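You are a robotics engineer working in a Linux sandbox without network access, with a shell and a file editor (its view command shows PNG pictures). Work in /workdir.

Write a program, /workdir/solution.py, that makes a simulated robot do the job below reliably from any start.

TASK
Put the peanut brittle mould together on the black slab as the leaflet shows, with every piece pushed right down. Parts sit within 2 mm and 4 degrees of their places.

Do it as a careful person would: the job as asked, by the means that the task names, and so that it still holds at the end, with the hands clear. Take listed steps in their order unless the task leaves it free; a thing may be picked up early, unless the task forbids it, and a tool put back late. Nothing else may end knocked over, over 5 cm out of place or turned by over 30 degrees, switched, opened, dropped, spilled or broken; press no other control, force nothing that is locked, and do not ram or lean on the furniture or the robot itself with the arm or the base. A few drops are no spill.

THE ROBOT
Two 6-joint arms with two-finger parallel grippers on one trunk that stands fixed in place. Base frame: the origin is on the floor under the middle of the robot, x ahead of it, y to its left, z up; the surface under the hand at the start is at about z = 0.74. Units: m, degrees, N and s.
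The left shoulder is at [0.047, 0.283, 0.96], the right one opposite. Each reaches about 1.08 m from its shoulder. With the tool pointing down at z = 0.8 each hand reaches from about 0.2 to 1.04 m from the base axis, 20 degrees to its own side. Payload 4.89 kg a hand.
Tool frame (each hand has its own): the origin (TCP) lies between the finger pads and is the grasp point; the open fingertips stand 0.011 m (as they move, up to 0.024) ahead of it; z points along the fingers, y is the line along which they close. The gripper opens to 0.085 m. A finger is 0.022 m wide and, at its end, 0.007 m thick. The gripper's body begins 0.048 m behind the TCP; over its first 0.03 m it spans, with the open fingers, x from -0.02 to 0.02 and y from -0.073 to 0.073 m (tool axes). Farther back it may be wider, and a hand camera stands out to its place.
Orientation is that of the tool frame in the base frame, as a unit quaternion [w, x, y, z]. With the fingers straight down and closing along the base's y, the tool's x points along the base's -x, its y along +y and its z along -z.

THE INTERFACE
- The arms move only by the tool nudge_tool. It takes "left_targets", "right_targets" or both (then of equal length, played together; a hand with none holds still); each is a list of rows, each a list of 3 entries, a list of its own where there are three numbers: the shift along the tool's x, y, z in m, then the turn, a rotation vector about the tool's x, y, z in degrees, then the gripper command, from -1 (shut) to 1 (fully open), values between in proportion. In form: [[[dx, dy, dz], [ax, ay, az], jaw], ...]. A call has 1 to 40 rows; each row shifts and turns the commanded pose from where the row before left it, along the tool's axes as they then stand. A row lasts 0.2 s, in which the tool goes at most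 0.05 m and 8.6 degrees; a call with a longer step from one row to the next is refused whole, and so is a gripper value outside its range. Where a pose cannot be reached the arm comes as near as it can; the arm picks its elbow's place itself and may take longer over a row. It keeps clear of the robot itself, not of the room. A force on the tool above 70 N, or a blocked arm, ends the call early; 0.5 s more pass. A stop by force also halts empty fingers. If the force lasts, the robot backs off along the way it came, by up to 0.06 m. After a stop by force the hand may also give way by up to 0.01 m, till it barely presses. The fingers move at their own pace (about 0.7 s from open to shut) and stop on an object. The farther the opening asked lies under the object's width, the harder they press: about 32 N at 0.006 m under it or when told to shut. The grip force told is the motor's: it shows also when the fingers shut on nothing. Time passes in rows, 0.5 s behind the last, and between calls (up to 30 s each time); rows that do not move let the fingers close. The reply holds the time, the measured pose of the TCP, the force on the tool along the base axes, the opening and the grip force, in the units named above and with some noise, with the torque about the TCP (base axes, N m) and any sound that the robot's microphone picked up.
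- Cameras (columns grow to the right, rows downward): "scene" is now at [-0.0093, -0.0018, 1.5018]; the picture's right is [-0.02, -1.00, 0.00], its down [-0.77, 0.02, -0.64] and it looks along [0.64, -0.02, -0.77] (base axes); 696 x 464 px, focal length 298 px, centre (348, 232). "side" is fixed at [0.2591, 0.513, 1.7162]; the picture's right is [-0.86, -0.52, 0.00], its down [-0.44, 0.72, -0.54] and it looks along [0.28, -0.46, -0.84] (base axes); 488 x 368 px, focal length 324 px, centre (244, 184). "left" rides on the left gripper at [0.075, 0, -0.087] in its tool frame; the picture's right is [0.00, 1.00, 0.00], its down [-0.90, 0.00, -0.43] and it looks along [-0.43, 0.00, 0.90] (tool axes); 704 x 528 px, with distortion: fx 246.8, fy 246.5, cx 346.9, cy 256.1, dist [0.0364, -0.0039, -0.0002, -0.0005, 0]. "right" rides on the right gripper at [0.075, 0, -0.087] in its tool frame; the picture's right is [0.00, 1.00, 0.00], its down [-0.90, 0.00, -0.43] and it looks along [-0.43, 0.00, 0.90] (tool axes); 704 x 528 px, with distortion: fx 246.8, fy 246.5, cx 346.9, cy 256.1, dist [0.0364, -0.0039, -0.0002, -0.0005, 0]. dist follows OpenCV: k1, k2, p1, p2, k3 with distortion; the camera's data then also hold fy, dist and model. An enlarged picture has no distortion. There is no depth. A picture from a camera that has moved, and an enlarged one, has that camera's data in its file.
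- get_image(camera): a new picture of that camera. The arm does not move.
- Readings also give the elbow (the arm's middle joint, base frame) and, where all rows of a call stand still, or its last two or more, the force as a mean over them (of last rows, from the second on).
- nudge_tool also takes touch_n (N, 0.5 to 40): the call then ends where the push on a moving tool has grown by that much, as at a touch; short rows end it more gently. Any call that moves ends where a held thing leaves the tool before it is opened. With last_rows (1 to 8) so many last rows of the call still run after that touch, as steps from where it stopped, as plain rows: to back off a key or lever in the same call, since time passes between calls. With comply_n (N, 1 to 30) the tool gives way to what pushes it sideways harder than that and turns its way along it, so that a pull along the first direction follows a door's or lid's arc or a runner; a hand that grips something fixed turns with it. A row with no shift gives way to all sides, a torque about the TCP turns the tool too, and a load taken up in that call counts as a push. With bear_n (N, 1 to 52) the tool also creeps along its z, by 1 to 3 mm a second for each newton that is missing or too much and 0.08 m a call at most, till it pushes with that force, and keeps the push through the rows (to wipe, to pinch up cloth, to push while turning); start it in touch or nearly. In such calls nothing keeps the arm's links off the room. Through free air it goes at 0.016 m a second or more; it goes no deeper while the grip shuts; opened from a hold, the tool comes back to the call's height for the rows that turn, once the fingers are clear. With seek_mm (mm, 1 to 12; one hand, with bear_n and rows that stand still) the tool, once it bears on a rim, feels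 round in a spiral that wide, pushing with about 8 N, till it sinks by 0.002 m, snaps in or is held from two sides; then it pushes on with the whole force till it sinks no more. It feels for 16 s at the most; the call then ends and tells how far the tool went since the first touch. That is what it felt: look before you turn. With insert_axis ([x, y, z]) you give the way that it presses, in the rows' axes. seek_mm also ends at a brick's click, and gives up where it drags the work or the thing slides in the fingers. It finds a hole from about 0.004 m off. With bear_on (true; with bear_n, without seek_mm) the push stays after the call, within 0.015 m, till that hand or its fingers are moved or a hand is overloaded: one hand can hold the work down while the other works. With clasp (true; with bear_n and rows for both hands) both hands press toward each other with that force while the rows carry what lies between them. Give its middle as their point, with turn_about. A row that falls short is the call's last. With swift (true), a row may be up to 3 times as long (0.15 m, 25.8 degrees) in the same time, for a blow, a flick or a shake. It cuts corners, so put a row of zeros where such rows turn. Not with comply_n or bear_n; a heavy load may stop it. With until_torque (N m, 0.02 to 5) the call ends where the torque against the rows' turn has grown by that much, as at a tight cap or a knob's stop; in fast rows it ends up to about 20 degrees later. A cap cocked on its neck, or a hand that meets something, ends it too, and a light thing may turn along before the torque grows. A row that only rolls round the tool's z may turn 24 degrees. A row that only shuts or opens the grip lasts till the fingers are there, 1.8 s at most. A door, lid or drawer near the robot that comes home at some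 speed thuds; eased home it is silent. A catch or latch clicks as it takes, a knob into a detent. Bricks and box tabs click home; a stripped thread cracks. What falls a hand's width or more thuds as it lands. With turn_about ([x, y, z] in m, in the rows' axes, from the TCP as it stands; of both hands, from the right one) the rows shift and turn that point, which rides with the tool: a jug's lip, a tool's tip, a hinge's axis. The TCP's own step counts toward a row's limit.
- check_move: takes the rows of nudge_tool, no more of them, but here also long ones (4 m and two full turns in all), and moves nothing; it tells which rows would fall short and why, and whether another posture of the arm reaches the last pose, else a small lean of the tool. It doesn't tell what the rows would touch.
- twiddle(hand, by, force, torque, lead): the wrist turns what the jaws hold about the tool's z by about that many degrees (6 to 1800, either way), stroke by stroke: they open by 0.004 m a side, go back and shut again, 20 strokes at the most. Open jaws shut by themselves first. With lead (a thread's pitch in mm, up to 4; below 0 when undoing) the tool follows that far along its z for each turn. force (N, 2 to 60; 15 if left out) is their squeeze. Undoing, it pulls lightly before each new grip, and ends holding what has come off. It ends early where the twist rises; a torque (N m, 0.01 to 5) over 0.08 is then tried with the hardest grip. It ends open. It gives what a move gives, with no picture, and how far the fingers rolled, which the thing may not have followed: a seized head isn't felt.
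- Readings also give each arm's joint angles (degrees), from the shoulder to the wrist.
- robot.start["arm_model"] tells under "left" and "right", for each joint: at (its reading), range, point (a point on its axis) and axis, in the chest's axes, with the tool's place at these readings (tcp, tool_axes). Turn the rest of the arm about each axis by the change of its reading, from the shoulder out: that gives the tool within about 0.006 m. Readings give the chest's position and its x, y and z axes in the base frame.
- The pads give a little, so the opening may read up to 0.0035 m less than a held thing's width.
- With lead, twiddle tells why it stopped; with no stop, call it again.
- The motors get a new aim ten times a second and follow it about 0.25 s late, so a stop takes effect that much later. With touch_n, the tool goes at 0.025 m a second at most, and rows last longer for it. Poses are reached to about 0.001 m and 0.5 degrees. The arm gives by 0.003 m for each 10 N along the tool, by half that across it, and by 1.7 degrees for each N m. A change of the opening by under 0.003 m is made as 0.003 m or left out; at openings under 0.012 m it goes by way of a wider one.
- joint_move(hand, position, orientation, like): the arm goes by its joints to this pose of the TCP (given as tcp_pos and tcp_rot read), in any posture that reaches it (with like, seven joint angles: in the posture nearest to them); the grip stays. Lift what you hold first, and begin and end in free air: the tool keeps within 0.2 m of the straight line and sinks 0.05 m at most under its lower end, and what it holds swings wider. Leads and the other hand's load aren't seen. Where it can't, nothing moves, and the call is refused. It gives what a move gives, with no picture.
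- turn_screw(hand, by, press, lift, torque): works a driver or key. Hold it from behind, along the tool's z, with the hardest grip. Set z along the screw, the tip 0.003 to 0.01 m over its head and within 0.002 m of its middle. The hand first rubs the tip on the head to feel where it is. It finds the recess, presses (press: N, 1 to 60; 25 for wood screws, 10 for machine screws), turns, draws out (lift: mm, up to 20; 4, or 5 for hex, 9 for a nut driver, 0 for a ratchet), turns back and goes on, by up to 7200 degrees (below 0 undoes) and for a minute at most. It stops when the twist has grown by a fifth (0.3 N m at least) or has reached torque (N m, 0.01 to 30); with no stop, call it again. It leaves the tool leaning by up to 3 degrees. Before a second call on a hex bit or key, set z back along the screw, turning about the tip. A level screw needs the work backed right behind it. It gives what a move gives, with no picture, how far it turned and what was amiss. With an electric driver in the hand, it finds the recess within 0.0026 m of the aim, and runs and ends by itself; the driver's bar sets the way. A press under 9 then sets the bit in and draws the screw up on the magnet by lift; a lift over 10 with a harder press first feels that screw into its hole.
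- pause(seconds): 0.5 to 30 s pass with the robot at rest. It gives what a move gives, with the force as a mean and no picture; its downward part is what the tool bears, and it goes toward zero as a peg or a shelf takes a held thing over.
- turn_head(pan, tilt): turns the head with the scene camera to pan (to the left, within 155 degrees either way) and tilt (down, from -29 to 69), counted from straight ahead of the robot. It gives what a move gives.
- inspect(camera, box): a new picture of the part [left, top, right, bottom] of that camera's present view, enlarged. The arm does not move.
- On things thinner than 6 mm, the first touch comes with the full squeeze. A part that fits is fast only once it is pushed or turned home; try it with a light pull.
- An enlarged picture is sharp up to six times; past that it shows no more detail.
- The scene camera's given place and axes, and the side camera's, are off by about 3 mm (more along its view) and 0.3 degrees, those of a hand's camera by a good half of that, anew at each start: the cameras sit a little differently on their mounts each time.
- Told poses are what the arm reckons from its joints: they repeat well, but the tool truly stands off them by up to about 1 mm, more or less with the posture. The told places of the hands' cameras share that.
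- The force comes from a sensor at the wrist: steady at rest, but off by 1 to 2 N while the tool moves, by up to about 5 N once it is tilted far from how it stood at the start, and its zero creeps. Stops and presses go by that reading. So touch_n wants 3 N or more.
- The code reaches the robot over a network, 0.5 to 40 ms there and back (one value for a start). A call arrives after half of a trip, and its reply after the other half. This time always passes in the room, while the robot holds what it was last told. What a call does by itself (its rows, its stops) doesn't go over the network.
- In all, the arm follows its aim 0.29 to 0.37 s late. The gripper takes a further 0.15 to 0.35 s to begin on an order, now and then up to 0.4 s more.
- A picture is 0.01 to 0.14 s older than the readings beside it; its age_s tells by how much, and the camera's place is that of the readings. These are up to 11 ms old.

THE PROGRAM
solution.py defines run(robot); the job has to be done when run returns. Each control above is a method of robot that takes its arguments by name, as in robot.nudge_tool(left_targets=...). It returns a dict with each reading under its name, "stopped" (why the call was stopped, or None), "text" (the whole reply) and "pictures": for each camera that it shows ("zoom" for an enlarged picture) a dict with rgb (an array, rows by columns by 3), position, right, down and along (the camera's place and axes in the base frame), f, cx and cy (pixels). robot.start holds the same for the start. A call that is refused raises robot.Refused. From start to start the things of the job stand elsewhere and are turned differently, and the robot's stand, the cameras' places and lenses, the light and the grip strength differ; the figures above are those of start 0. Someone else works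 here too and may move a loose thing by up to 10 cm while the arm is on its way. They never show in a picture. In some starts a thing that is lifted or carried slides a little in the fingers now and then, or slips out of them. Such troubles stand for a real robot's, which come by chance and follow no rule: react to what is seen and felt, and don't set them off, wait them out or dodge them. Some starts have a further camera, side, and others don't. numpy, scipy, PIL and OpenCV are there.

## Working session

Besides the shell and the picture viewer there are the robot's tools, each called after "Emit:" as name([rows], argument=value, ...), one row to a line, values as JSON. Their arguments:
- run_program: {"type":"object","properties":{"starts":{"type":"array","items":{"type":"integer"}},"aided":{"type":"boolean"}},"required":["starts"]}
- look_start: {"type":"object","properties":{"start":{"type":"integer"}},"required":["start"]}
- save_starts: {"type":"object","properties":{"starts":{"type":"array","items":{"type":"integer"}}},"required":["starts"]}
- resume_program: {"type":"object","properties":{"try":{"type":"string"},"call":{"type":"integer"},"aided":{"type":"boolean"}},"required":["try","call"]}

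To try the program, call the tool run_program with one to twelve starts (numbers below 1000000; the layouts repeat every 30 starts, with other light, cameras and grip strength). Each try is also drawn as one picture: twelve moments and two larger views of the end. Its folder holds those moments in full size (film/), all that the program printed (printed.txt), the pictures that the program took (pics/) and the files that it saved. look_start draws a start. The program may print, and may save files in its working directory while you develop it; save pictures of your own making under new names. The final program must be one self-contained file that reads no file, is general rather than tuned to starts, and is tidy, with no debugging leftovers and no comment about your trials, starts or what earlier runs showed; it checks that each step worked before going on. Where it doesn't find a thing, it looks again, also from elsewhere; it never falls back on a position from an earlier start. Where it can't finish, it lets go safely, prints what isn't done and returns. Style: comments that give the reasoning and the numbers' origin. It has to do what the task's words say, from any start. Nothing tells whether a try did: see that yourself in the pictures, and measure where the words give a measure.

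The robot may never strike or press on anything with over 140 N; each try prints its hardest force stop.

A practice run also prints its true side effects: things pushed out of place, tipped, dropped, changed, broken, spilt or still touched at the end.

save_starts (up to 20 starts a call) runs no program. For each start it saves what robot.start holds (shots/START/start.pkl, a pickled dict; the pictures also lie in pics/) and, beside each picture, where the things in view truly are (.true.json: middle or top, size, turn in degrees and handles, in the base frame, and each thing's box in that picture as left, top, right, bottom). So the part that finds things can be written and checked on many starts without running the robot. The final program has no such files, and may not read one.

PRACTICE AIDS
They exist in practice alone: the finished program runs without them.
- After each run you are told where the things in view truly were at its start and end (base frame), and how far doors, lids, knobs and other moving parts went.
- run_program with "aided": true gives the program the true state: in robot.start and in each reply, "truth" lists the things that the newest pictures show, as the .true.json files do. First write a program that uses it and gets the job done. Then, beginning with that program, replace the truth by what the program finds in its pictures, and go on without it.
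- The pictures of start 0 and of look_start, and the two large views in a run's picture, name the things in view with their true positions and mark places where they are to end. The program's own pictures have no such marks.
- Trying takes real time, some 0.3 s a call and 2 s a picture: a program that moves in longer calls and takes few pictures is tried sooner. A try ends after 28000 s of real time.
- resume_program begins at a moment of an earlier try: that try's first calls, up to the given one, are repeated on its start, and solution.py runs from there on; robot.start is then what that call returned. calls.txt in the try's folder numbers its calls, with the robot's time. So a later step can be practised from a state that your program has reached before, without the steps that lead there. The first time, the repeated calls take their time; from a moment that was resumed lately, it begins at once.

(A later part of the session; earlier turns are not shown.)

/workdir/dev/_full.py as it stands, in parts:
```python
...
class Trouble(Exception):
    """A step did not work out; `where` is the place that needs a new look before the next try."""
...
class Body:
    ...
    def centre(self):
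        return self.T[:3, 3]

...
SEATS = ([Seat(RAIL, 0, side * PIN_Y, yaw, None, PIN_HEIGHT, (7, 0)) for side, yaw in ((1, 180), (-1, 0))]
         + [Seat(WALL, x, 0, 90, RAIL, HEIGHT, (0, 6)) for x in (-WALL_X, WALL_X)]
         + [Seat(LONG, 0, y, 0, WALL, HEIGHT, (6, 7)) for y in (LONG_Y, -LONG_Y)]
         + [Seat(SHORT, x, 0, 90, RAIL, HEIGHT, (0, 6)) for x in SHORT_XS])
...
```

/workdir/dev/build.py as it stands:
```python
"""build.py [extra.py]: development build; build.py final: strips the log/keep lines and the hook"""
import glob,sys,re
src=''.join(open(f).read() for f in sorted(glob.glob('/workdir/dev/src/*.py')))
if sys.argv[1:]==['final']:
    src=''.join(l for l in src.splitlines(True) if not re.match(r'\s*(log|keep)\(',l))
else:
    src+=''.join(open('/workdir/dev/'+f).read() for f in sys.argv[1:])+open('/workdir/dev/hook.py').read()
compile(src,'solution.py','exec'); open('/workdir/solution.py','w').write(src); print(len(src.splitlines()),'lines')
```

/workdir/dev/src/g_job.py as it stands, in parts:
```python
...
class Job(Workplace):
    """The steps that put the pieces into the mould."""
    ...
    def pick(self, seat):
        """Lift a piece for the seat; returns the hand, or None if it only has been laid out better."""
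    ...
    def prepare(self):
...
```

```bash
cd /workdir; wc -l dev/src/*; cat dev/src/g_job.py
```

```text
   105 dev/src/a_base.py
   195 dev/src/b_shapes.py
   256 dev/src/c_vision.py
   237 dev/src/d_find.py
   205 dev/src/e_arm.py
   105 dev/src/e_grasp.py
   267 dev/src/f_job.py
   645 dev/src/g_job.py
  2015 total


# -------------------------------------------------------------------------------------- the job

# A sway across a piece, in rows, as parts of its width; and the steps in mm along a piece that stands
# on a rim.  These reach 4 mm either way, as far as it may have slid in the fingers.
SWAY = (0, 0.5, 1, 1, 0.5, 0, -0.5, -1, -1, -0.5, 0)
SEARCH = (2, 2, -2, -2, -2, -2, 2, 2)
GIVE = 0.2 * MM   # sideways, of the arm and the fingers, for each N
FLUSH = 0.8 * MM  # how well the fingertips can tell a change of height
PROUD = 1.6 * MM  # and a height itself, with the arm's own error
RELEASE = 0.045   # the lift that ends a lasting push, which leaves the commanded pose 25 mm under the hand


class Job(Workplace):
    """The steps that put the pieces into the mould."""

    def __init__(self, robot):
        super().__init__(robot)
        self.prepared = False
        self.last_seen = {}  # for each kind of piece, where to look first for a missing one
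        self.botched = []    # tool poses of grasps that failed
        # Places to set a piece down, in front of the slab: how far they lie to the hand's own side.
        self.asides = collections.deque((0.05, 0.15, -0.05, 0.25))

    # -------------------------------------------------------------------------------- picking up

    def best_grasp(self, piece, hand, dearest):
        """The cheapest grasp with room for the fingers that the arm can reach, if under `dearest`."""
        fixed = [part for part in self.obstacles(but=piece) if clearance([part], piece.boxes(), 0.2) < 0.2]
        above = hand.plan([pose((0.5, piece.centre[1] * 0.7, HIGH), DOWN)])
        racked = any(clearance(piece.boxes(), board.boxes()[1:]) < 2 * MM for board in self.boards.values())
        out_of_reach = set()
        for grasp in grasps(piece, hand, racked or self.stuck_in(piece)):
            if grasp.cost >= dearest:
                return None
            T, width = piece.T @ grasp.hold, width_between_pads(piece.shape, inverse(grasp.hold))
            key = (*grasp.hold[:3, :2].round(2).flat, grasp.hold[0, 3].round(3))
            botched = any(np.less(gap_between(T, other), (0.008, 25)).all() for other in self.botched[-3:])
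            if key in out_of_reach or botched:
                continue
            if any(clearance(placed(T, gripper_boxes(gap) + [CAMERA_BOX]), fixed, 0.002) < MM
                   for gap in (grasp.opening, width)):
                continue
            if above and hand.plan([T @ pose(-0.12 * Z), T, shifted(T, 0.07 * Z)], 0.08, (above[0][-1], above[1])):
                return grasp
            out_of_reach.add(key)
        return None

    def stuck_in(self, piece):
        """The seat of a piece in whose notch a loose piece stands, if any."""
        return next((seat for seat, body in self.seated.items()
                     if clearance(piece.boxes(), [(body.T, body.shape.half)]) < -2 * MM), None)

    def choose(self, pieces, seat):
        """The piece that is easiest to bring to the seat, with hand and grasp; None if there is no grasp."""
        best, dearest = None, 50
        for piece in pieces:
            raised = placed(pose(6 * MM * Z), piece.boxes())
            covered = clearance(raised, boxes_of(self.loose, but=piece) + [TABLE]) < -MM
            failures = sum(on_body(np.array([apply(T, 0.02 * Z)] * 2), piece, 0.01) for T in self.botched)
            stuck = self.stuck_in(piece)  # then the hand on that neighbour's side has to hold it down
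            near = self.hand_for(piece.centre - (self.slab.T[:3, :3] @ stuck.T[:3, 3] if stuck else 0))
            burden = 20 * covered + 5 * failures + 10 * np.linalg.norm(piece.centre - self.slab.centre)
            for hand in (near,) if stuck else (near, self.other(near)):
                extra = burden + 2 * (hand is not near)
                grasp = self.best_grasp(piece, hand, dearest - extra)
                if grasp:
                    last = hand if ready_for_seat(piece.shape, inverse(grasp.hold)) else self.other(hand)
                    cost = grasp.cost + extra + 12 * (not self.reaches(last, seat))
                    if cost < dearest:
                        dearest, best = cost, (hand, piece, grasp)
        log('choose', *((best[0].side, show(best[1]), 'cost', round(dearest, 1), 'hold', (best[2].hold[:3, 3] / MM).round(), best[2].hold[:3, 2].round(2), round(best[2].opening, 3), best[2].grounded) if best else ('nothing', [show(p) for p in pieces])))
        return best

    def drags(self, piece):
        """(start, shift) for the shut fingertips to drag a piece to where it has room, the best first."""
        fixed, fingers, half = self.obstacles(but=piece), gripper_boxes(0), piece.shape.half
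        level = pose((*piece.centre[:2], piece.corners[:, 2].min() + 0.023), turn(Z * heading(piece.T[:3, 0])))
        core = shifted(piece.T, 2 * MM * Z), half * (1, 0.5, 0.5)  # what it merely grazes guides it
        neighbours, goals = [body.boxes() for body in self.bodies(but=piece)] + [self.leaflet, self.room], []
        for angle, sign in itertools.product((0, 3, -3, 6, -6, 45, -45, 90), (1, -1)):
            way = np.outer(np.arange(0, 0.3, 0.01), sign * turn(Z * angle) @ level[:3, 0])
            for count, shift in enumerate(way):
                at_edge = (self.slab.centre - piece.centre - shift)[0] > 0.24  # the table's is at some 0.3 m
                if at_edge or clearance(placed(pose(shift), [core]), fixed) < -2 * MM:
                    break
                room = [(shifted(level, shift), np.array([0.035, 0.05, 0.02]))]  # for the open fingers
                cramped = -sum(clearance(room, boxes, 0) for boxes in neighbours if boxes)
                if count > 1:
                    goals.append((cramped + 0.0005 * count + 0.0001 * abs(angle), way[:count + 1]))
                    if not cramped:
                        break
        height = np.abs(piece.T[2, 1:3]) @ half[1:] + fingertip(0)
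        goals.sort(key=lambda goal: goal[0])
        for (_, way), along, aside in itertools.product(goals, (0, 0.8, -0.8), (0, 3, -3, 7, -7)):
            place = apply(piece.T, along * half * X) + aside * MM * level[:3, 1] + height * Z
            # The fingers flare the way that they close; across that they are 22 mm wide right up.
            starts = [pose(place, pointing(heading(level[:3, 1]) + more)) for more in (0, 180)]
            swept = (placed(shifted(starts[0], shift), fingers) for shift in way[::-1])
            if all(clearance(boxes, fixed, 0.002) > MM for boxes in swept):
                for start in sorted(starts, key=lambda start: abs(yaw_of(start[:3, :3]))):
                    yield start, way[-1]

    def drag_clear(self, piece):
        """Drag a piece out of a place that leaves no room to grip it: the pads hold it better than the table."""
        self.loose.remove(piece)
        near, drags = self.hand_for(piece.centre), itertools.islice(self.drags(piece), 12)
        for (start, shift), hand in itertools.product(drags, (near, self.other(near))):
            if hand.plan([shifted(start, 0.04 * Z), start, shifted(start, shift)], 0.08):
                break
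        else:
            raise Trouble(f"no {piece.shape.name} can be got hold of", piece.centre)
        log('drag', hand.side, show(piece), (start[:3, 3] / MM).round(), (shift / MM).round())
        self.park(self.other(hand))
        hand.opening = 0
        self.travel(hand, shifted(start, 0.04 * Z), rest=3)
        landed = hand.feel(-0.055 * Z, 4)
        log('   touched', round((hand.pose[2, 3] - start[2, 3]) / MM, 1))
        pads = placed(hand.pose, gripper_boxes(0)[:2])
        on_ground = clearance(pads, [TABLE] + boxes_of(self.boards.values())) < MM  # a board would come along
        if not landed or on_ground or hand.pose[2, 3] > start[2, 3] + 3.5 * MM:
            raise Trouble(f"the fingertips are not on the {piece.shape.name}", piece.centre)
        hand.shift(-3 * MM * Z, rest=2)  # some 8 N
        log('   bears', hand.readings[hand.side + '_mean force'])
        hand.feel(shift, 14, 5 * MM)
        self.last_seen[piece.shape] = piece.centre + hand.pose[:3, 3] - start[:3, 3]
        log('   dragged by', ((hand.pose[:3, 3] - start[:3, 3]) / MM).round(), hand.readings[hand.side + '_wrist_force'])
        hand.shift(0.06 * Z)

    def measure(self, hand, piece, sigma, reach):
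        """Fit a piece in a new picture, and make sure that it is where it was thought to be."""
        other = self.other(hand)
        in_front = self.leaflet + placed(other.pose, gripper_boxes(other.gap))
        view = hand.look(envelope(piece, 0.012).corners, in_front)
        keep('measure', [view], self)
        log('   measure', end=' ') or setattr(self, 'before', piece.T)
        fit([(piece, sigma)], [view], self.bodies(), reach)
        log(show(piece), 'moved', (apply(inverse(self.before), piece.centre) / MM).round(1), np.round([*support(piece, [view], self.bodies()), material(piece, [view], self.bodies())], 2))
        its_colour = other.held or material(piece, [view], self.bodies()) > 0.4
        if not its_colour or support(piece, [view], self.bodies())[0] < 0.35:
            raise Trouble(f"the {piece.shape.name} is not where it was", piece.centre)

    def take(self, hand, piece, grasp):
        """Close in on a piece, looking twice on the way since it may get moved, and shut on it.

        Returns the hand's load from before it touched the piece.
        """
        shape, hold = piece.shape, grasp.hold
        hand.opening = FULL_GAP
        self.travel(hand, piece.T @ hold @ pose(-0.12 * Z), rest=2)
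        self.measure(hand, piece, SURVEYED, 5 * MM)
        hand.opening = grasp.opening
        hand.move(piece.T @ hold @ pose(-0.037 * Z), rest=3)
        unloaded = hand.load
        self.measure(hand, piece, (1, 1, 0.5, 0.3, 0.3, 0.5), 3 * MM)
        square_up(piece)  # drawn out aslant, it would shove its rack
        hand.move(piece.T @ hold @ pose(-0.032 * Z), touch_n=5)
        goal = piece.T @ hold @ pose(Z * (GROUND + 6 * MM) * grasp.grounded)
        if hand.feel(goal[:3, 3] - hand.pose[:3, 3], 4, MM if grasp.grounded else 2 * MM):
            short = (inverse(hand.pose) @ piece.T @ hold)[2, 3]
            log('   touched, short by', round(short / MM, 1))
            if short > 4 * MM:
                raise Trouble("the fingers met something on their way down", piece.centre)
        axis = 1 + np.abs(hold[1:3, 1]).argmax()
        if grasp.grounded:  # shut at full speed, the fingers may jump over a thin edge
            hand.set_opening(2 * shape.half[axis] - 2 * MM)
        hand.set_opening(0)
        log('   shut', hand.gap, (inverse(hand.pose) @ piece.T)[:3, 3].round(4))
        if askew(shape, hold) and abs(hand.gap - 2 * shape.half[1]) < MM:  # they have rolled it onto its edge
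            axis, piece.T = 1, shifted(piece.T, Z * (HEIGHT / 2 - np.abs(piece.T[2, 1:3]) @ shape.half[1:]))
        if not shape.half[axis] < hand.gap < 2 * shape.half[axis] + 2.5 * MM:
            raise Trouble(f"the fingers did not get the {shape.name}", piece.centre)
        hand.held, hand.grip = piece, squared(inverse(hand.pose) @ piece.T, axis)
        return unloaded

    def pick(self, seat):
        """Lift a piece for the seat; returns the hand, or None if it only has been laid out better."""
        self.search(seat.shape, self.last_seen[seat.shape])
        pieces = sorted((piece for piece in self.loose if piece.shape is seat.shape),
                        key=lambda piece: np.linalg.norm(piece.centre - self.slab.centre))
        if not pieces:
            raise Trouble(f"no {seat.shape.name} can be seen")
        over_slab = [(self.slab.T, SLAB.half + (0, 0, 0.1))]
        in_the_way = [piece for piece in pieces if clearance(piece.boxes(), over_slab) < 0]
        choice = self.choose(in_the_way or pieces, seat)
        if choice is None:
            self.botched = []
            self.drag_clear((in_the_way or pieces)[0])
            return None
        hand, piece, grasp = choice
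        other = self.other(hand)
        self.park(other)
        self.botched.append(piece.T @ grasp.hold)
        try:
            unloaded = self.take(hand, piece, grasp)
        finally:  # it is in the hand now, or has to be looked for anew
            self.loose.remove(piece)
        stuck = self.stuck_in(piece)
        if stuck:  # the fits are snug enough to lift the whole mould
            with contextlib.suppress(Trouble):  # with no room for the other hand, the weight will tell
                self.hold_flat(other, stuck)
        low = hand.pose
        self.botched.pop()  # a slip from here on is no fault of the grasp
        blocked = self.lift(hand, rest=2)
        log('   weight', (hand.load - unloaded)[0].round(1))
        if blocked or (hand.load - unloaded)[0, 2] > 3:  # the heaviest piece weighs 1.5 N, a board 2.9
            self.botched.append(low)
            hand.move(low, step=0.012, touch_n=10)
            hand.held = None
            raise Trouble(f"the {piece.shape.name} does not come free", piece.centre)
        if stuck:
            other.shift(RELEASE * Z)
        if askew(piece.shape, grasp.hold) and face_held(hand.grip)[1]:  # laid on the table, it settles on a face
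            self.put_away(hand)
            return None
        return hand

    def lift(self, hand, rest=0):
        return hand.retreat(max(CARRY_Z - hand.held.corners[:, 2].min(), 0.02) * Z, step=0.012, rest=rest)

    def set_down(self, hand):
        """Press the held piece on a free bit of table, which also squares it in the fingers."""
        piece, on_table = hand.held, [part for part in self.obstacles() if part is not TABLE]
        along_slab = wrap(heading(self.slab.T[:3, 0]), 180)
        level = swing(hand.grip[:3, 0] * np.sign(hand.grip[0, 0]), X)
        spots = [pose((*self.slab.centre[:2] + (dx, dy * hand.outward), hand.pose[2, 3]), pointing(yaw) @ level)
                 for yaw in (yaw_of(hand.pose[:3, :3]), along_slab, along_slab - np.copysign(180, along_slab))
                 for dx in (-0.19, -0.23) for dy in self.asides]
        drop = apply(spots[0] @ hand.grip, CORNERS * piece.shape.half)[:, 2].min() - TABLE_Z
        spots.sort(key=lambda spot: -clearance(placed(shifted(spot, -drop * Z), hand.boxes()), on_table, 0.02))
        self.travel(hand, *spots)
        hand.shift(-(drop - 0.02) * Z, step=0.012)
        if not hand.feel(-0.03 * Z, 14) or piece.corners[:, 2].min() > TABLE_Z + 0.012:
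            self.asides.rotate(-1)
            raise Trouble("the table does not feel free where it looked so", piece.centre)
        R = piece.T[:3, :3]
        axis = np.abs(R[2]).argmax()
        flat = swing(R[:, axis] * np.sign(R[2, axis]), Z) @ R
        piece.T = pose((*piece.centre[:2], TABLE_Z + piece.shape.half[axis]), flat)
< truncated lines 250-370 >
...- low[2, 3]), step=3 * MM)  # the pins are twice as long
        if hand.feel(low[:3, :3] @ (0.01, 0.01, 0), 5):
            hand.move(low, step=3 * MM)
            return False
        return True

    def push_down(self, hand, down):
        """Push in one stroke; pushed slowly, a piece sticks at each end in turn and tips the rails."""
        # The 4 mm beyond the seat make some 13 N in the arm's give; at 18 N it would slide in the fingers.
        z, start = down[2, 3], pose((*down[:2, 3], hand.pose[2, 3]), hand.pose[:3, :3])
        hand.play([shifted(start, Z * (z - 4 * MM - start[2, 3]) * part) for part in (0.5, 1)], rest=1)
        for width in (3, 5, 7) if hand.held.shape is LONG else (2, 3, 4):  # the arm yields more to its lever
            log('   pushed to', round((hand.pose[2, 3] - z) / MM, 1), hand.readings[hand.side + '_wrist_force'], true_held(self, hand))
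            if hand.pose[2, 3] < z + 3 * MM:
                break
            # One end still stands on a rim.  Rows count from the commanded pose, so the push stays.
            eased = [hand.pose @ pose(np.array([0, width * part, -3]) * MM) for part in SWAY]
            hand.play(eased + [hand.pose], rest=2)

    def insert(self, hand, seat):
        """Feel the held piece into its guides, push it down and let go of it."""
        piece, down = hand.held, self.line_up(hand, seat)
        # First it is stood beside its guides.  That squares it in the fingers and tells its height.
        beside = down @ pose(seat.beside - seat.rim * Z)
        if hand.move(at_height(beside, hand.pose[2, 3]), step=5 * MM, touch_n=6):
            raise Trouble(f"the {piece.shape.name} hangs too low in the fingers", self.slab.centre)
        hand.move(shifted(beside, 8 * MM * Z), step=4 * MM, touch_n=6)
        landed = hand.feel(Z * (beside[2, 3] - 9 * MM - hand.pose[2, 3]), 9, MM)
        log('   landed', ((inverse(down) @ hand.pose)[:3, 3] / MM).round(1), turn_of((inverse(down) @ hand.pose)[:3, :3]).round(2), true_held(self, hand))
        if landed:
            down = pose((*down[:2, 3], hand.pose[2, 3] - seat.rim), hand.pose[:3, :3])
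            hand.shift(2 * MM * Z)
        # A long divider has two fits to find, one at a time: beside the walls' slots its notches are
        # felt onto the walls, then beside its notches its plain edge is felt into the slots.
        for offset in (seat.beside * Y, seat.beside * X) if piece.shape is LONG else (0 * X,):
            rim = down @ pose(offset - seat.rim * Z)
            if offset[0]:  # it is lifted for the way across, so as not to drag the walls along
                hand.shift(5 * MM * Z)
                if hand.move(shifted(rim, 2.5 * MM * Z), step=2 * MM, touch_n=6):
                    log('   a wall has come along')
                    break  # a wall sticks in its notch already
            aside = self.enter(hand, rim) if landed else None
            if aside is None and landed and self.comes_free(hand, rim):
                raise Trouble(f"the {piece.shape.name} does not go in", self.slab.centre)
            felt = (inverse(down) @ hand.pose)[:3, 3] * (1, 1, 0) + (0 if aside is None else aside)
            down = down @ pose(felt * (offset == 0))
            if aside is None:
                break  # it has found its way in by itself, and sticks
        if piece.shape is LONG:
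            hand.move(at_height(down, hand.pose[2, 3]), step=4 * MM, rest=2)
            log('   astride', ((inverse(down) @ hand.pose)[:3, 3] / MM).round(1), hand.readings[hand.side + '_wrist_force'], true_held(self, hand))
        self.push_down(hand, down)
        piece.T, hand.held = self.target(seat), None
        self.seated[seat] = piece
        hand.set_opening(hand.gap + 0.013)
        hand.shift(0.045 * Z)

    # ----------------------------------------------------------------------------- pressing down

    def poise(self, hand, seat, along, height):
        """Take the shut fingertips over a piece, square across it; returns the TCP's z on its top."""
        place = self.slab.T @ seat.T
        tip = apply(place, (along, 0, HEIGHT / 2 + fingertip(0)))
        yaw = wrap(heading(place[:3, 1]) + 45 * hand.outward, 180) - 45 * hand.outward  # camera not inward
        hand.opening = 0
        self.travel(hand, *(pose(tip + height * Z, pointing(yaw + more)) for more in (0, 180, 90, -90)), rest=3)
        if hand.gap > 1.5 * MM:
            hand.set_opening(0)
        return tip[2]

    def press(self, hand, seat, along=0.0, start=0.035):
        """Touch a piece lightly, then press it, till that no longer moves it.

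        Returns how far it stands above its place at the first and at the last light touch.
        """
        top = self.poise(hand, seat, along, start)

        def sink(force, step):
            hand.feel(Z * (top - 6 * MM - force * 0.3 * MM - hand.pose[2, 3]), force, step)
            return hand.pose[2, 3] - top

        heights = []
        for force in (25, 40, 40):
            heights.append(sink(4, MM))
            pressed = sink(force, 1.5 * MM)
            log('   pressed', SEATS.index(seat), round(heights[-1] / MM, 1), round(pressed / MM, 1))
            hand.shift(max(heights[-1] - pressed, 0.012) * Z)
            if max(heights[-1] - pressed, pressed) < FLUSH:
                break
        return heights[0], heights[-1]

    def press_home(self, hand, seat):
        """Press on the middle, and if that is not enough near both ends; True if it is right down."""
        _, proud = self.press(hand, seat)
        if PROUD < proud < HEIGHT - 4 * MM:  # any higher, and it is not in its guides
            reach = seat.shape.half[0] - 0.032  # clear of the pieces that cross it
            proud = np.mean([self.press(hand, seat, along)[1] for along in (reach, -reach)])
        return abs(proud) < PROUD

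    def hold_flat(self, hand, seat):
        """Bear on a piece, on the near end of a long one; the push stays till the hand is moved."""
        place, along = (self.slab.T @ seat.T)[:3, :3], {RAIL: 0.12, LONG: WALL_X}.get(seat.shape, 0)
        top = self.poise(hand, seat, along * hand.outward * np.sign(place[1, 0]), 0.012)
        # Straight down, but for 3 N outward, against the way that a rail tips.
        wanted = hand.load[0] + place @ (0, 3, 0) @ hand.pose[:3, :3]
        if not hand.feel(-0.02 * Z, 5, MM) or abs(hand.pose[2, 3] - top) > 6 * MM:
            raise Trouble(f"the {seat.shape.name} is not where it should be", self.slab.centre)
        log('   hold', SEATS.index(seat), hand.side, end=' ') or setattr(self, 'before', hand.pose)
        aside = np.zeros(3)
        for _ in range(3):  # a push makes the arm bend sideways too
            hand.play([hand.pose @ pose(aside)], rest=5, bear_n=45, bear_on=True)
            aside = GIVE * (hand.load[0] - wanted) * (1, 1, 0)
            if np.linalg.norm(aside) < MM:
                break
        log('sank', round((self.before - hand.pose)[2, 3] / MM, 1), (hand.load[0] - wanted).round(1), _)

    def level(self, seats):
        """Press pieces down while the other hand holds first one rail flat, then the other.

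        A piece sticks in a rail's groove, so pushing it down can leave that rail tipped on its
        pins, by up to 4 degrees.  With the rail held flat the piece's middle then stands 5 mm high.
        """
        for hand in self.inmost_first():
            self.travel(hand, pose((*self.slab.centre[:2] + (-0.02, 0.14 * hand.outward), TABLE_Z + 0.11), DOWN))
        own = {hand: [seat for seat in seats if self.hand_for(apply(self.slab.T, seat.T[:3, 3]) - MM * Y) is hand]
               for hand in self.hands}
        turns, calm = [(hand, rail) for hand in self.hands if own[hand] for rail in SEATS[:2]], 0
        for hand, rail in turns * 4:
            self.hold_flat(self.other(hand), rail)
            firsts, lasts = np.transpose([self.press(hand, seat, start=0.014) for seat in own[hand]])
            self.other(hand).shift(RELEASE * Z)
            # Whatever has moved may have upset the rest, so all other turns have to follow it in peace.
            calm = 0 if max(lasts) > PROUD else 1 if max(firsts - lasts) > FLUSH else calm + 1
            if calm == len(turns):
                return
        raise Trouble("the pieces do not stay down", self.slab.centre)

    # --------------------------------------------------------------------------------- the whole

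    def prepare(self):
        self.spot_slab()
        for hand in self.hands:
            if not hand.calibrate():
                self.park(hand)  # there the next try has another background
                raise Trouble(f"the {hand.side} camera does not show the fingers")
        self.find_slab(self.left)
        self.find_room()
        self.find_slab(self.right)
        for side, shapes in ((-1, (WALL, SHORT)), (1, (RAIL, LONG))):
            place = self.slab.centre + (0.02, 0.36 * side, 0)
            self.last_seen.update(dict.fromkeys(shapes, place))
            self.survey(place, (0.2, 0.23))
        self.prepared = True

    def install(self, seat):
        hand = next((hand for hand in self.hands if hand.held), None) or self.pick(seat)
        if hand is None:
            return
        while not ready_for_seat(hand.held.shape, hand.grip):
            hand = self.hand_over(hand)
        if hand.held.shape is not seat.shape or not self.reaches(hand, seat):
            self.put_away(hand)  # an earlier piece has come out again, or it is for the other hand
            return
        self.park(self.other(hand))
        self.insert(hand, seat)
        if not self.press_home(hand, seat):
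            del self.seated[seat]
            raise Trouble(f"the {seat.shape.name} is not right down", self.slab.centre)
        if seat.shape is WALL or not self.next_seat():
            self.level([other for other in self.seated if other.bearer is RAIL])
            self.park(self.other(hand))
        view = self.view(hand, self.slab.centre + (-0.02, 0, 0.27), self.slab.centre + 0.02 * Z, (0.11, 0.16))
        if self.check_mould([view]):
            raise Trouble("the mould is not as it should be", self.slab.centre)

    def put_away(self, hand):
        self.set_down(hand)
        self.loose.append(hand.held)
        hand.held = None
        self.back_off(hand)

    def back_off(self, hand):
        if hand.pose[2, 3] < TABLE_Z + 0.2:
            hand.set_opening(min(max(hand.gap + 0.012 * (hand.opening == 0), hand.opening), FULL_GAP))
            hand.retreat(-0.07 * hand.pose[:3, 2])

    def mend_mould(self):
        """Look at the mould from three sides; what looks off is pressed, and given up if it feels off."""
        hand = self.hand_for(self.slab.centre)
        self.find_slab(hand)
        views = self.survey(self.slab.centre, (0.15, 0.19))
        for seat in self.check_mould(views):
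            self.seated[seat].T = self.slab.T @ seat.T
            if not self.press_home(hand, seat):
                del self.seated[seat]
                self.last_seen[seat.shape] = self.slab.centre
        for seat, piece in itertools.product(SEATS, list(self.loose)):
            if seat in self.seated or piece.shape is not seat.shape:
                continue
            aside, above = self.misfit(piece, seat)
            if aside < 3.5 * MM and above < 0.022 and self.press_home(hand, seat):  # it stood in its guides
                self.loose.remove(piece)
                self.seated[seat], piece.T = piece, self.slab.T @ seat.T

    def recover(self, where):
        """Get the hands clear, and look again at the place of a trouble."""
        for hand in sorted(self.hands, key=lambda hand: bool(hand.held)):
            if hand.held:
                self.lift(hand)
            else:
                self.back_off(hand)
        for hand in self.inmost_first():
            self.park(hand)
        holder = next((hand for hand in self.hands if hand.held), None)
        if holder:
            piece = holder.held
            piece.setbacks += 1
            if piece.setbacks > 2 or not (where is None or ready_for_seat(piece.shape, holder.grip)):
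                self.put_away(holder)  # it may sit in the fingers other than thought, so it is found anew
                self.loose.remove(piece)
                self.last_seen[piece.shape], holder = piece.centre, None
            elif where is not None:
                self.set_down(holder)
                self.lift(holder)
        if where is None:
            return
        if np.linalg.norm((where - self.slab.centre)[:2]) < 0.1:
            self.mend_mould()
        elif not holder:
            self.survey(where)

    def next_seat(self):
        return next((seat for seat in SEATS if seat not in self.seated), None)

    def assemble(self):
        """Work through the seats; a trouble is met by a new look and a new try, twenty times in a row."""
        trouble, tries, most = None, 0, 0
        while tries < 20:
            try:
                if not self.prepared:
                    self.prepare()
                elif trouble:
                    self.recover(getattr(trouble, "where", None))
                trouble = None
                if self.next_seat():
                    self.install(self.next_seat())
                if len(self.seated) > most:
                    tries, most = -1, len(self.seated)
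                if not self.next_seat():
                    self.mend_mould()
                if not self.next_seat():
                    return None
            except (Trouble, self.robot.Refused) as caught:
                log('TROUBLE', caught)
                trouble = caught
                if getattr(trouble, "where", None) is not None and self.prepared and self.next_seat():
                    self.last_seen[self.next_seat().shape] = trouble.where
            tries += 1
        return trouble or Trouble("a piece does not stay in its seat")

    def withdraw(self):
        """Lay down what is still held and take the hands away."""
        for hand in sorted(self.hands, key=lambda hand: bool(hand.held)):
            with contextlib.suppress(Trouble, self.robot.Refused):
                if hand.held:
                    self.lift(hand)
                    self.put_away(hand)
            try:
                if hand.held:  # it could not be taken to a free place, so it is lowered where it is
                    hand.feel(Z * (TABLE_Z - 5 * MM - hand.held.corners[:, 2].min()), 5)
                    hand.held = None
                self.back_off(hand)
                if self.slab:
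                    self.park(hand)
            except (Trouble, self.robot.Refused) as trouble:
                print(f"The {hand.side} hand could not withdraw: {trouble}")


def run(robot):
    job = Job(robot)
    trouble = job.assemble()
    job.withdraw()
    if trouble:
        print(f"Not done, since {trouble}.  Not in the mould:",
              ", ".join(seat.shape.name for seat in SEATS if seat not in job.seated) or "nothing")
```

```bash
cd /workdir; cat > dev/x_abort.py <<'EOF'

# ---- test only: give up with the first piece in the hand; in one layout there is no place for it
_set_down=Job.set_down
def _no(s,hand):
    if s.slab.centre[1]>0.08: raise Trouble('no place')
    return _set_down(s,hand)
def _assemble(s):
    s.prepare(); hand=s.pick(SEATS[0])
    return Trouble('of a test')
Job.assemble=_assemble
Job.set_down=_no
EOF
python3 dev/build.py x_abort.py; sed -n 245,375p dev/src/g_job.py
```

```text
2117 lines

    def hand_over(self, giver):
        """Pass the piece on, a quarter turn nearer to being held by its top and its middle."""
        taker, piece = self.other(giver), giver.held
        shape, face, given = piece.shape, face_held(giver.grip), inverse(giver.grip)[0, 3]
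        away = -np.copysign(1, apply(inverse(giver.grip), -0.1 * Z)[0])  # from the giver's wrist
        if face[1]:
            faces, along = (Z, -Z) if shape is RAIL else (Z,), away * max(APART + away * given, 0)
        else:
            faces, along = (Y, -Y), away * (APART + MM)
        self.park(taker)
        options = []
        for new, camera_side, spin in itertools.product(faces, (1, -1), (0, -15, 15, -30, 30)):
            # The piece points away from the robot and each hand leans 45 degrees to its own side.
            up, side = unit(face + new), unit(face - new) * giver.outward
            T = pose((self.slab.centre[0] - 0.13, self.slab.centre[1], TABLE_Z + 0.1),
                     turn(Z * spin) @ np.array([np.cross(side, up), side, up]))
            hold = hold_on(shape, new, along, camera_side, DEEP if new[2] else 0.012)
            offer, accept = T @ inverse(giver.grip), T @ hold
            twist = abs(yaw_of(offer[:3, :3])) + abs(yaw_of(accept[:3, :3]))
            options.append((abs(spin) + twist / 6, offer, accept, hold))
        for _, offer, accept, hold in sorted(options, key=lambda option: option[0]):
            if giver.plan([offer, offer @ pose(-0.08 * Z)]) and taker.plan([accept @ pose(-0.12 * Z), accept]):
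                break
        else:
            raise Trouble("the hands cannot meet")
        log('hand over', giver.side, face, round(given, 3), 'yaws', round(yaw_of(offer[:3, :3])), round(yaw_of(accept[:3, :3])))
        self.travel(giver, offer)
        self.take(taker, piece, Grasp(0, hold, width_between_pads(shape, inverse(hold)) + 0.018, False))
        giver.held = None
        giver.set_opening(giver.gap + 0.016)
        giver.move(giver.pose @ pose(-0.08 * Z))
        self.park(giver)
        return taker

    # -------------------------------------------------------------------------------- putting in

    def target(self, seat):
        """Where a piece has to go: the pieces that take its ends have play of their own."""
        ideal = self.slab.T @ seat.T
        ends = apply(ideal, np.outer((-1, 1), seat.shape.half[0] * X))
        bearers = [(self.slab.T @ other.T, body)
                   for other, body in self.seated.items() if other.shape is seat.bearer]
        for end in ends if bearers else ():
            place, body = min(bearers, key=lambda bearer: np.linalg.norm(bearer[0][:3, 3] - end))
            end[:] = apply(body.T @ inverse(place), end)
        return pose((*ends.mean(0)[:2], ideal[2, 3]), turn(Z * heading(ends[1] - ends[0])))

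    def line_up(self, hand, seat):
        """The tool's pose with the piece right down in its seat, from one picture of both.

        The camera is in the piece's middle plane, so what counts most is seen best: how far the
        piece is to the side of its grooves.  Errors of arm and camera are the same for both.
        """
        piece, target = hand.held, self.target(seat)
        upright = [hand.grip @ twin for twin in twins(piece.shape) if (hand.grip @ twin)[2, 2] < 0]
        hand.grip = min(upright, key=lambda grip: abs(yaw_of((target @ inverse(grip))[:3, :3])))
        # The camera sees 0.12 m along the piece.  A near end is held back from its groove, so that
        # both show plainly; for a far end the hand goes on till the camera sees its place.
        end = hand.grip[0, 3] + piece.shape.half[0]
        over = shifted(target, Z * (CARRY_Z + HEIGHT / 2 - target[2, 3])) @ inverse(hand.grip)
        self.travel(hand, over @ pose(X * (-0.012 if end < 0.1 else end - 0.095)), rest=2)
        view = hand.look(apply(hand.pose, patch(np.array([0.07, 0, 0.05]), (0.07, 0.09))), self.leaflet)
        keep('line_up', [view], self)
        told = view.T
        mould = list(self.seated.values()) if seat.bearer else [self.slab]
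        others = self.bodies() + [envelope(piece, 2 * MM)]
        fit([(body, UNMOVED) for body in mould], [view], others, 3 * MM, [(view, ARM_ERROR)])
        met = np.concatenate([edge_responses(body, [view], others)[0] for body in mould]).mean()
        to_told = told @ inverse(view.T)
        piece.T = inverse(to_told) @ hand.pose @ hand.grip
        log('   line up: arm', ((apply(to_told, piece.centre) - piece.centre) / MM).round(2), turn_of(to_told[:3, :3]).round(2), 'met', round(met, 2)) or setattr(self, 'before', piece.T)
        if piece.shape is RAIL:  # its grooves show how far it has slid; glints in steel slots do not
            slide(piece, [view], 6 * MM)
        fit([(piece, (2 if piece.shape is RAIL else 0.1, 0.7, 1.5, 0.05, 0.3, 0.3))], [view], reach=1.5 * MM)
        if piece.shape is not RAIL and end < 0.1:
            slide_to_end(piece, view)
        log('      in hand', (apply(inverse(self.before), piece.centre) / MM).round(2), turn_of((inverse(self.before) @ piece.T)[:3, :3]).round(2), np.round(support(piece, [view]), 2))
        along, across = support(piece, [view])  # a rail's grooves give 0.4 and more, if on the right side
        if met < 0.4 or along < 0.3 or (piece.shape is RAIL and across < 0.2):
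            raise Trouble(f"the {piece.shape.name} or its seat does not show as it should", self.slab.centre)
        hand.grip = inverse(hand.pose) @ to_told @ piece.T
        if abs(hand.grip[0, 3]) > OFF_MIDDLE[piece.shape] + 2.5 * MM:  # handovers will mend that
            raise Trouble(f"the {piece.shape.name} is held too far from its middle")
        return to_told @ target @ inverse(hand.grip)

    def enter(self, hand, rim):
        """From the pose `rim`, where the piece would stand on its guides, work it 2.5 mm into them.

        Its height would not tell that it is in, since it turns in the fingers if one end is
        blocked; only the load does.  A blocked piece is swayed sideways under that light load, and
        moved toward the end that is in.  Returns the shift that takes off the side load, or None.
        """
        for _ in range(2):  # the second move makes up for the arm's friction
            hand.move(shifted(rim, 2 * MM * Z), step=4 * MM, rest=3)
        unloaded, steps = hand.load, []
        hand.shift(Z * (rim[2, 3] - 2.5 * MM - hand.pose[2, 3]), rest=4)
        for count in range(len(SEARCH) + 2):
            force, torque = hand.load - unloaded
            # How much more the camera's end bears than the other one, in N.
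            lever = hand.grip[:3, 3] + HEIGHT / 2 * Z
            uneven = (torque - np.cross(lever, force))[1] / hand.held.shape.half[0]
            log('   enter', ((inverse(rim) @ hand.pose)[:3, 3] / MM).round(1), force.round(1), round(uneven, 1), true_held(self, hand))
            aside = GIVE * force * (1, 1, 0)
            if 0.4 * abs(uneven) - force[2] < 2.3:  # just over the force sensor's error of 2 N
                return aside
            # The way is chosen once, since friction spoils that reading after a step along the piece.
            if not steps and (count or abs(uneven) > -0.5 * force[2]):
                steps = [-np.sign(uneven) * step for step in SEARCH]
            along, width = steps.pop(0) if steps else 0, 3 if count else 2
            hand.play([hand.pose @ pose(aside + np.array([along, width * part, 0]) * MM) for part in SWAY], rest=4)
        return None

    def comes_free(self, hand, rim):
        """Raise a piece off its guides.  The fits grip from 3 mm on; if a rail comes along, go back."""
        low = hand.pose
        hand.shift(Z * (rim[2, 3] + 0.01 - low[2, 3]), step=3 * MM)  # the pins are twice as long
        if hand.feel(low[:3, :3] @ (0.01, 0.01, 0), 5):
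            hand.move(low, step=3 * MM)
            return False
        return True

    def push_down(self, hand, down):
        """Push in one stroke; pushed slowly, a piece sticks at each end in turn and tips the rails."""
        # The 4 mm beyond the seat make some 13 N in the arm's give; at 18 N it would slide in the fingers.
        z, start = down[2, 3], pose((*down[:2, 3], hand.pose[2, 3]), hand.pose[:3, :3])
        hand.play([shifted(start, Z * (z - 4 * MM - start[2, 3]) * part) for part in (0.5, 1)], rest=1)
        for width in (3, 5, 7) if hand.held.shape is LONG else (2, 3, 4):  # the arm yields more to its lever
            log('   pushed to', round((hand.pose[2, 3] - z) / MM, 1), hand.readings[hand.side + '_wrist_force'], true_held(self, hand))
            if hand.pose[2, 3] < z + 3 * MM:
                break
```

Emit:
run_program(starts=[2], aided=true)

```text
start 2: the program ran to its end; ended at 88 s after 38 calls; force stops 0; side effects: none; picture: runs/063_start2/film.png
truly, at the start (base frame, m): stone slab middle [0.609, 0.121, 0.759], turned -91.0 degrees; grooved rail middle [0.626, 0.526, 0.762], turned 165.0 degrees; grooved rail middle [0.632, 0.432, 0.764], turned -175.0 degrees; long divider middle [0.636, 0.384, 0.764], turned 5.0 degrees; long divider middle [0.639, 0.34, 0.764], turned 5.0 degrees; end wall middle [0.729, -0.353, 0.745], turned -129.0 degrees; end wall middle [0.572, -0.388, 0.754], turned 136.0 degrees; short divider middle [0.628, -0.075, 0.764], turned 2.0 degrees; short divider middle [0.629, -0.114, 0.764], turned 2.0 degrees; short divider middle [0.631, -0.153, 0.764], turned 2.0 degrees; short divider middle [0.633, -0.192, 0.764], turned 2.0 degrees; short divider middle [0.634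, -0.231, 0.764], turned 2.0 degrees; divider board middle [0.633, -0.195, 0.75], turned -88.0 degrees; rail board middle [0.633, 0.414, 0.75], turned -85.0 degrees
truly, at the end (base frame, m): stone slab middle [0.609, 0.121, 0.759], turned -91.0 degrees; grooved rail middle [0.626, 0.526, 0.762], turned 165.0 degrees; grooved rail middle [0.632, 0.432, 0.764], turned -175.0 degrees; long divider middle [0.636, 0.384, 0.764], turned 5.0 degrees; long divider middle [0.639, 0.34, 0.764], turned 5.0 degrees; end wall middle [0.729, -0.353, 0.745], turned -129.0 degrees; end wall middle [0.572, -0.388, 0.754], turned 136.0 degrees; short divider middle [0.628, -0.075, 0.764], turned 2.0 degrees; short divider middle [0.629, -0.114, 0.764], turned 2.0 degrees; short divider middle [0.631, -0.153, 0.764], turned 2.0 degrees; short divider middle [0.633, -0.192, 0.764], turned 2.0 degrees; short divider middle [0.634, -0.231, 0.764], turned 2.0 degrees; napkin middle [0.406, -0.579, 0.755], its own corners [[0.432, -0.554, 0.74], [0.476, -0.614, 0.759], [0.418, -0.71, 0.741], [0.295, -0.489, 0.741]], 38% lying open; rail board middle [0.633, 0.414, 0.75], turned -85.0 degrees; divider board middle [0.633, -0.195, 0.75], turned -88.0 degrees
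Not done, since of a test.  Not in the mould: rail, rail, end wall, end wall, long divider, long divider, short divider, short divider, short divider, short divider, short divider
```

```bash
cd /workdir; python3 dev/build.py final && cp solution.py dev/final_064.py; python3 dev/build.py; cat dev/hook.py
```

```text
1981 lines
2106 lines


# ---- development hook: records every reply, logs to a file
import pickle as _pk, time as _tm, builtins as _bi, traceback as _tb
_run=run
def log(*a,end='\n'):
    with open('log.txt','a') as f: _bi.print('[%d]'%NCALL,*a,file=f,end=end)
def show(b):
    R=b.T[:3,:3]
    return '%-13s %s yaw %7.2f pitch %5.2f roll %6.2f'%(b.shape.name,(b.centre*1000).round(1),heading(R[:,0]),np.degrees(np.arcsin(R[2,0])),np.degrees(np.arctan2(R[2,1],R[2,2])))
_K=[]
def state(job):
    d=lambda b:(b.shape.name,b.T.copy())
    return dict(slab=d(job.slab),boards=[d(b) for b in job.boards.values()],leaflet=job.leaflet,loose=[d(b) for b in job.loose],seated={SEATS.index(k):d(b) for k,b in job.seated.items()},room=job.room,
        hands={h.side:dict(correction=h.correction,y_limit=h.chain.y_limit,opening=h.opening,held=h.held and d(h.held),grip=h.grip,pose=h.pose) for h in job.hands})
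def keep(tag,views,job):
    _K.append(dict(tag=tag,call=NCALL,views=[(v._n,v.T.copy(),v._hid,v._cast) for v in views],state=state(job)))
_vi=View.__init__
def _vinit(s,picture,correction=np.eye(4),hidden_by=(),cast=1.0):
    _vi(s,picture,correction,hidden_by,cast); s._n=NCALL; s._hid=list(hidden_by); s._cast=cast
View.__init__=_vinit
class _Rec:
    def __init__(s,r): s._r=r; s.start=r.start; s.Refused=r.Refused; s.calls=[('start',{},s._strip(r.start))]; s.t=0
    def _strip(s,d):
        d=dict(d); d['pictures']={k:{a:b for a,b in v.items() if a!='rgb'} for k,v in d.get('pictures',{}).items()}; return d
    def __getattr__(s,n):
        def f(**k):
            snapshot(); r=getattr(s._r,n)(**k); s.calls.append((n,k,s._strip(r))); s.t=r.get('time_s',s.t)
            global NCALL; NCALL=len(s.calls)-1
            if r.get('stopped') and 'as much as was asked' not in r['stopped']: log('      STOP t',s.t,r['stopped'][:110])
            return r
        return f
NCALL=0
def run(robot):
    rec=_Rec(robot); t=_tm.time(); c=_tm.process_time()
    try: _run(rec)
    except Exception: log(_tb.format_exc()); raise
    finally:
        _pk.dump(rec.calls,open('calls.pkl','wb')); _pk.dump(_K,open('keep.pkl','wb')); _pk.dump(_SNAP,open('snap.pkl','wb')); log('real',round(_tm.time()-t),'cpu',round(_tm.process_time()-c),'sim',rec.t)

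# ---- snapshots of the job, one before each call, for resuming
import io as _io
_NAMED=lambda:{**{('shape',s.name):s for s in (RAIL,WALL,LONG,SHORT,SLAB,RAIL_BOARD,DIVIDER_BOARD)},**{('seat',i):s for i,s in enumerate(SEATS)}}
_JOB=[];_SNAP={}
_wi=Workplace.__init__
def _winit(s,robot): _wi(s,robot); _JOB[:]=[s]
Workplace.__init__=_winit
def snapshot():
    if not _JOB: return
    j=_JOB[0]; ids={id(v):k for k,v in _NAMED().items()}
    class P(_pk.Pickler):
        def persistent_id(s,o):
            if id(o) in ids: return ids[id(o)]
            if o is j.robot: return ('robot',)
            if isinstance(o,type) and o.__name__ in('Body','Hand','Chain','Job','Workplace'): return ('class',o.__name__)
            if isinstance(o,np.ndarray) and o.ndim==3 and o.dtype==np.uint8: return ('rgb',o.shape)
    f=_io.BytesIO(); P(f).dump(j); _SNAP[NCALL]=f.getvalue()
def restore(data,robot):
    named=_NAMED()
    class U(_pk.Unpickler):
        def persistent_load(s,k): return robot if k[0]=='robot' else globals()[k[1]] if k[0]=='class' else np.zeros(k[1],np.uint8) if k[0]=='rgb' else named[k]
    j=U(_io.BytesIO(data)).load(); _JOB[:]=[j]
    for h in j.hands:
        if not hasattr(h.chain,'y_limit'): h.chain.y_limit=h.y_limit+0.008
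    return j

# ---- truth after each look at the mould (aided runs)
_cm=Workplace.check_mould
def _check(s,views):
    out=_cm(s,views); T=s.robot.calls[-1][2].get('truth')
    slab=[t for t in T or [] if t['name']=='stone slab']
    if slab:
        F=inverse(pose(slab[0]['centre'],s.slab.T[:3,:3])); txt=[]
        for t in T:
            p=apply(F,t['centre'])
            if t['name'].split()[-1] in('rail','wall','divider') and abs(p[0])<.17 and abs(p[1])<.12:
                seat=min((k for k in SEATS if k.shape.name in t['name']),key=lambda k:np.linalg.norm(k.T[:2,3]-p[:2]))
                d=(p[:2]-seat.T[:2,3])/MM
                txt.append((SEATS.index(seat),'%s%d(%.0f %.0f %.0f t%s)'%(seat.shape.name[0],SEATS.index(seat),*d,t['centre'][2]*1000-772,t['tilt'])))
        log('   TRUE',slab[0]['centre'][:2],*[x for _,x in sorted(txt)])
    return out
Workplace.check_mould=_check

# ---- true height of the held piece and of the neighbours that are off (aided runs)
def true_held(job,hand):
    T=job.robot.calls[-1][2].get('truth')
    if not T or not hand.held: return ''
    F=inverse(job.slab.T); t=min((t for t in T if t['name'].endswith(hand.held.shape.name)),key=lambda t:np.linalg.norm(np.array(t['centre'])-hand.pose[:3,3]),default=None)
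    if t is None: return ''
    z=lambda t:[round(z*1000)-758 for z in t['foot_top_z']]
    return 'true %s %s'%(z(t),''.join('%s%d:%d '%(o['name'][0],o['tilt']%180,z(o)[1]) for o in T if o is not t and o['name'].split()[-1] in('rail','wall') and np.abs(apply(F,o['centre'])[:2]).max()<.12 and (z(o)[1]>29 or (o['name'][0]=='g' and 1<o['tilt']%180<179))))
```

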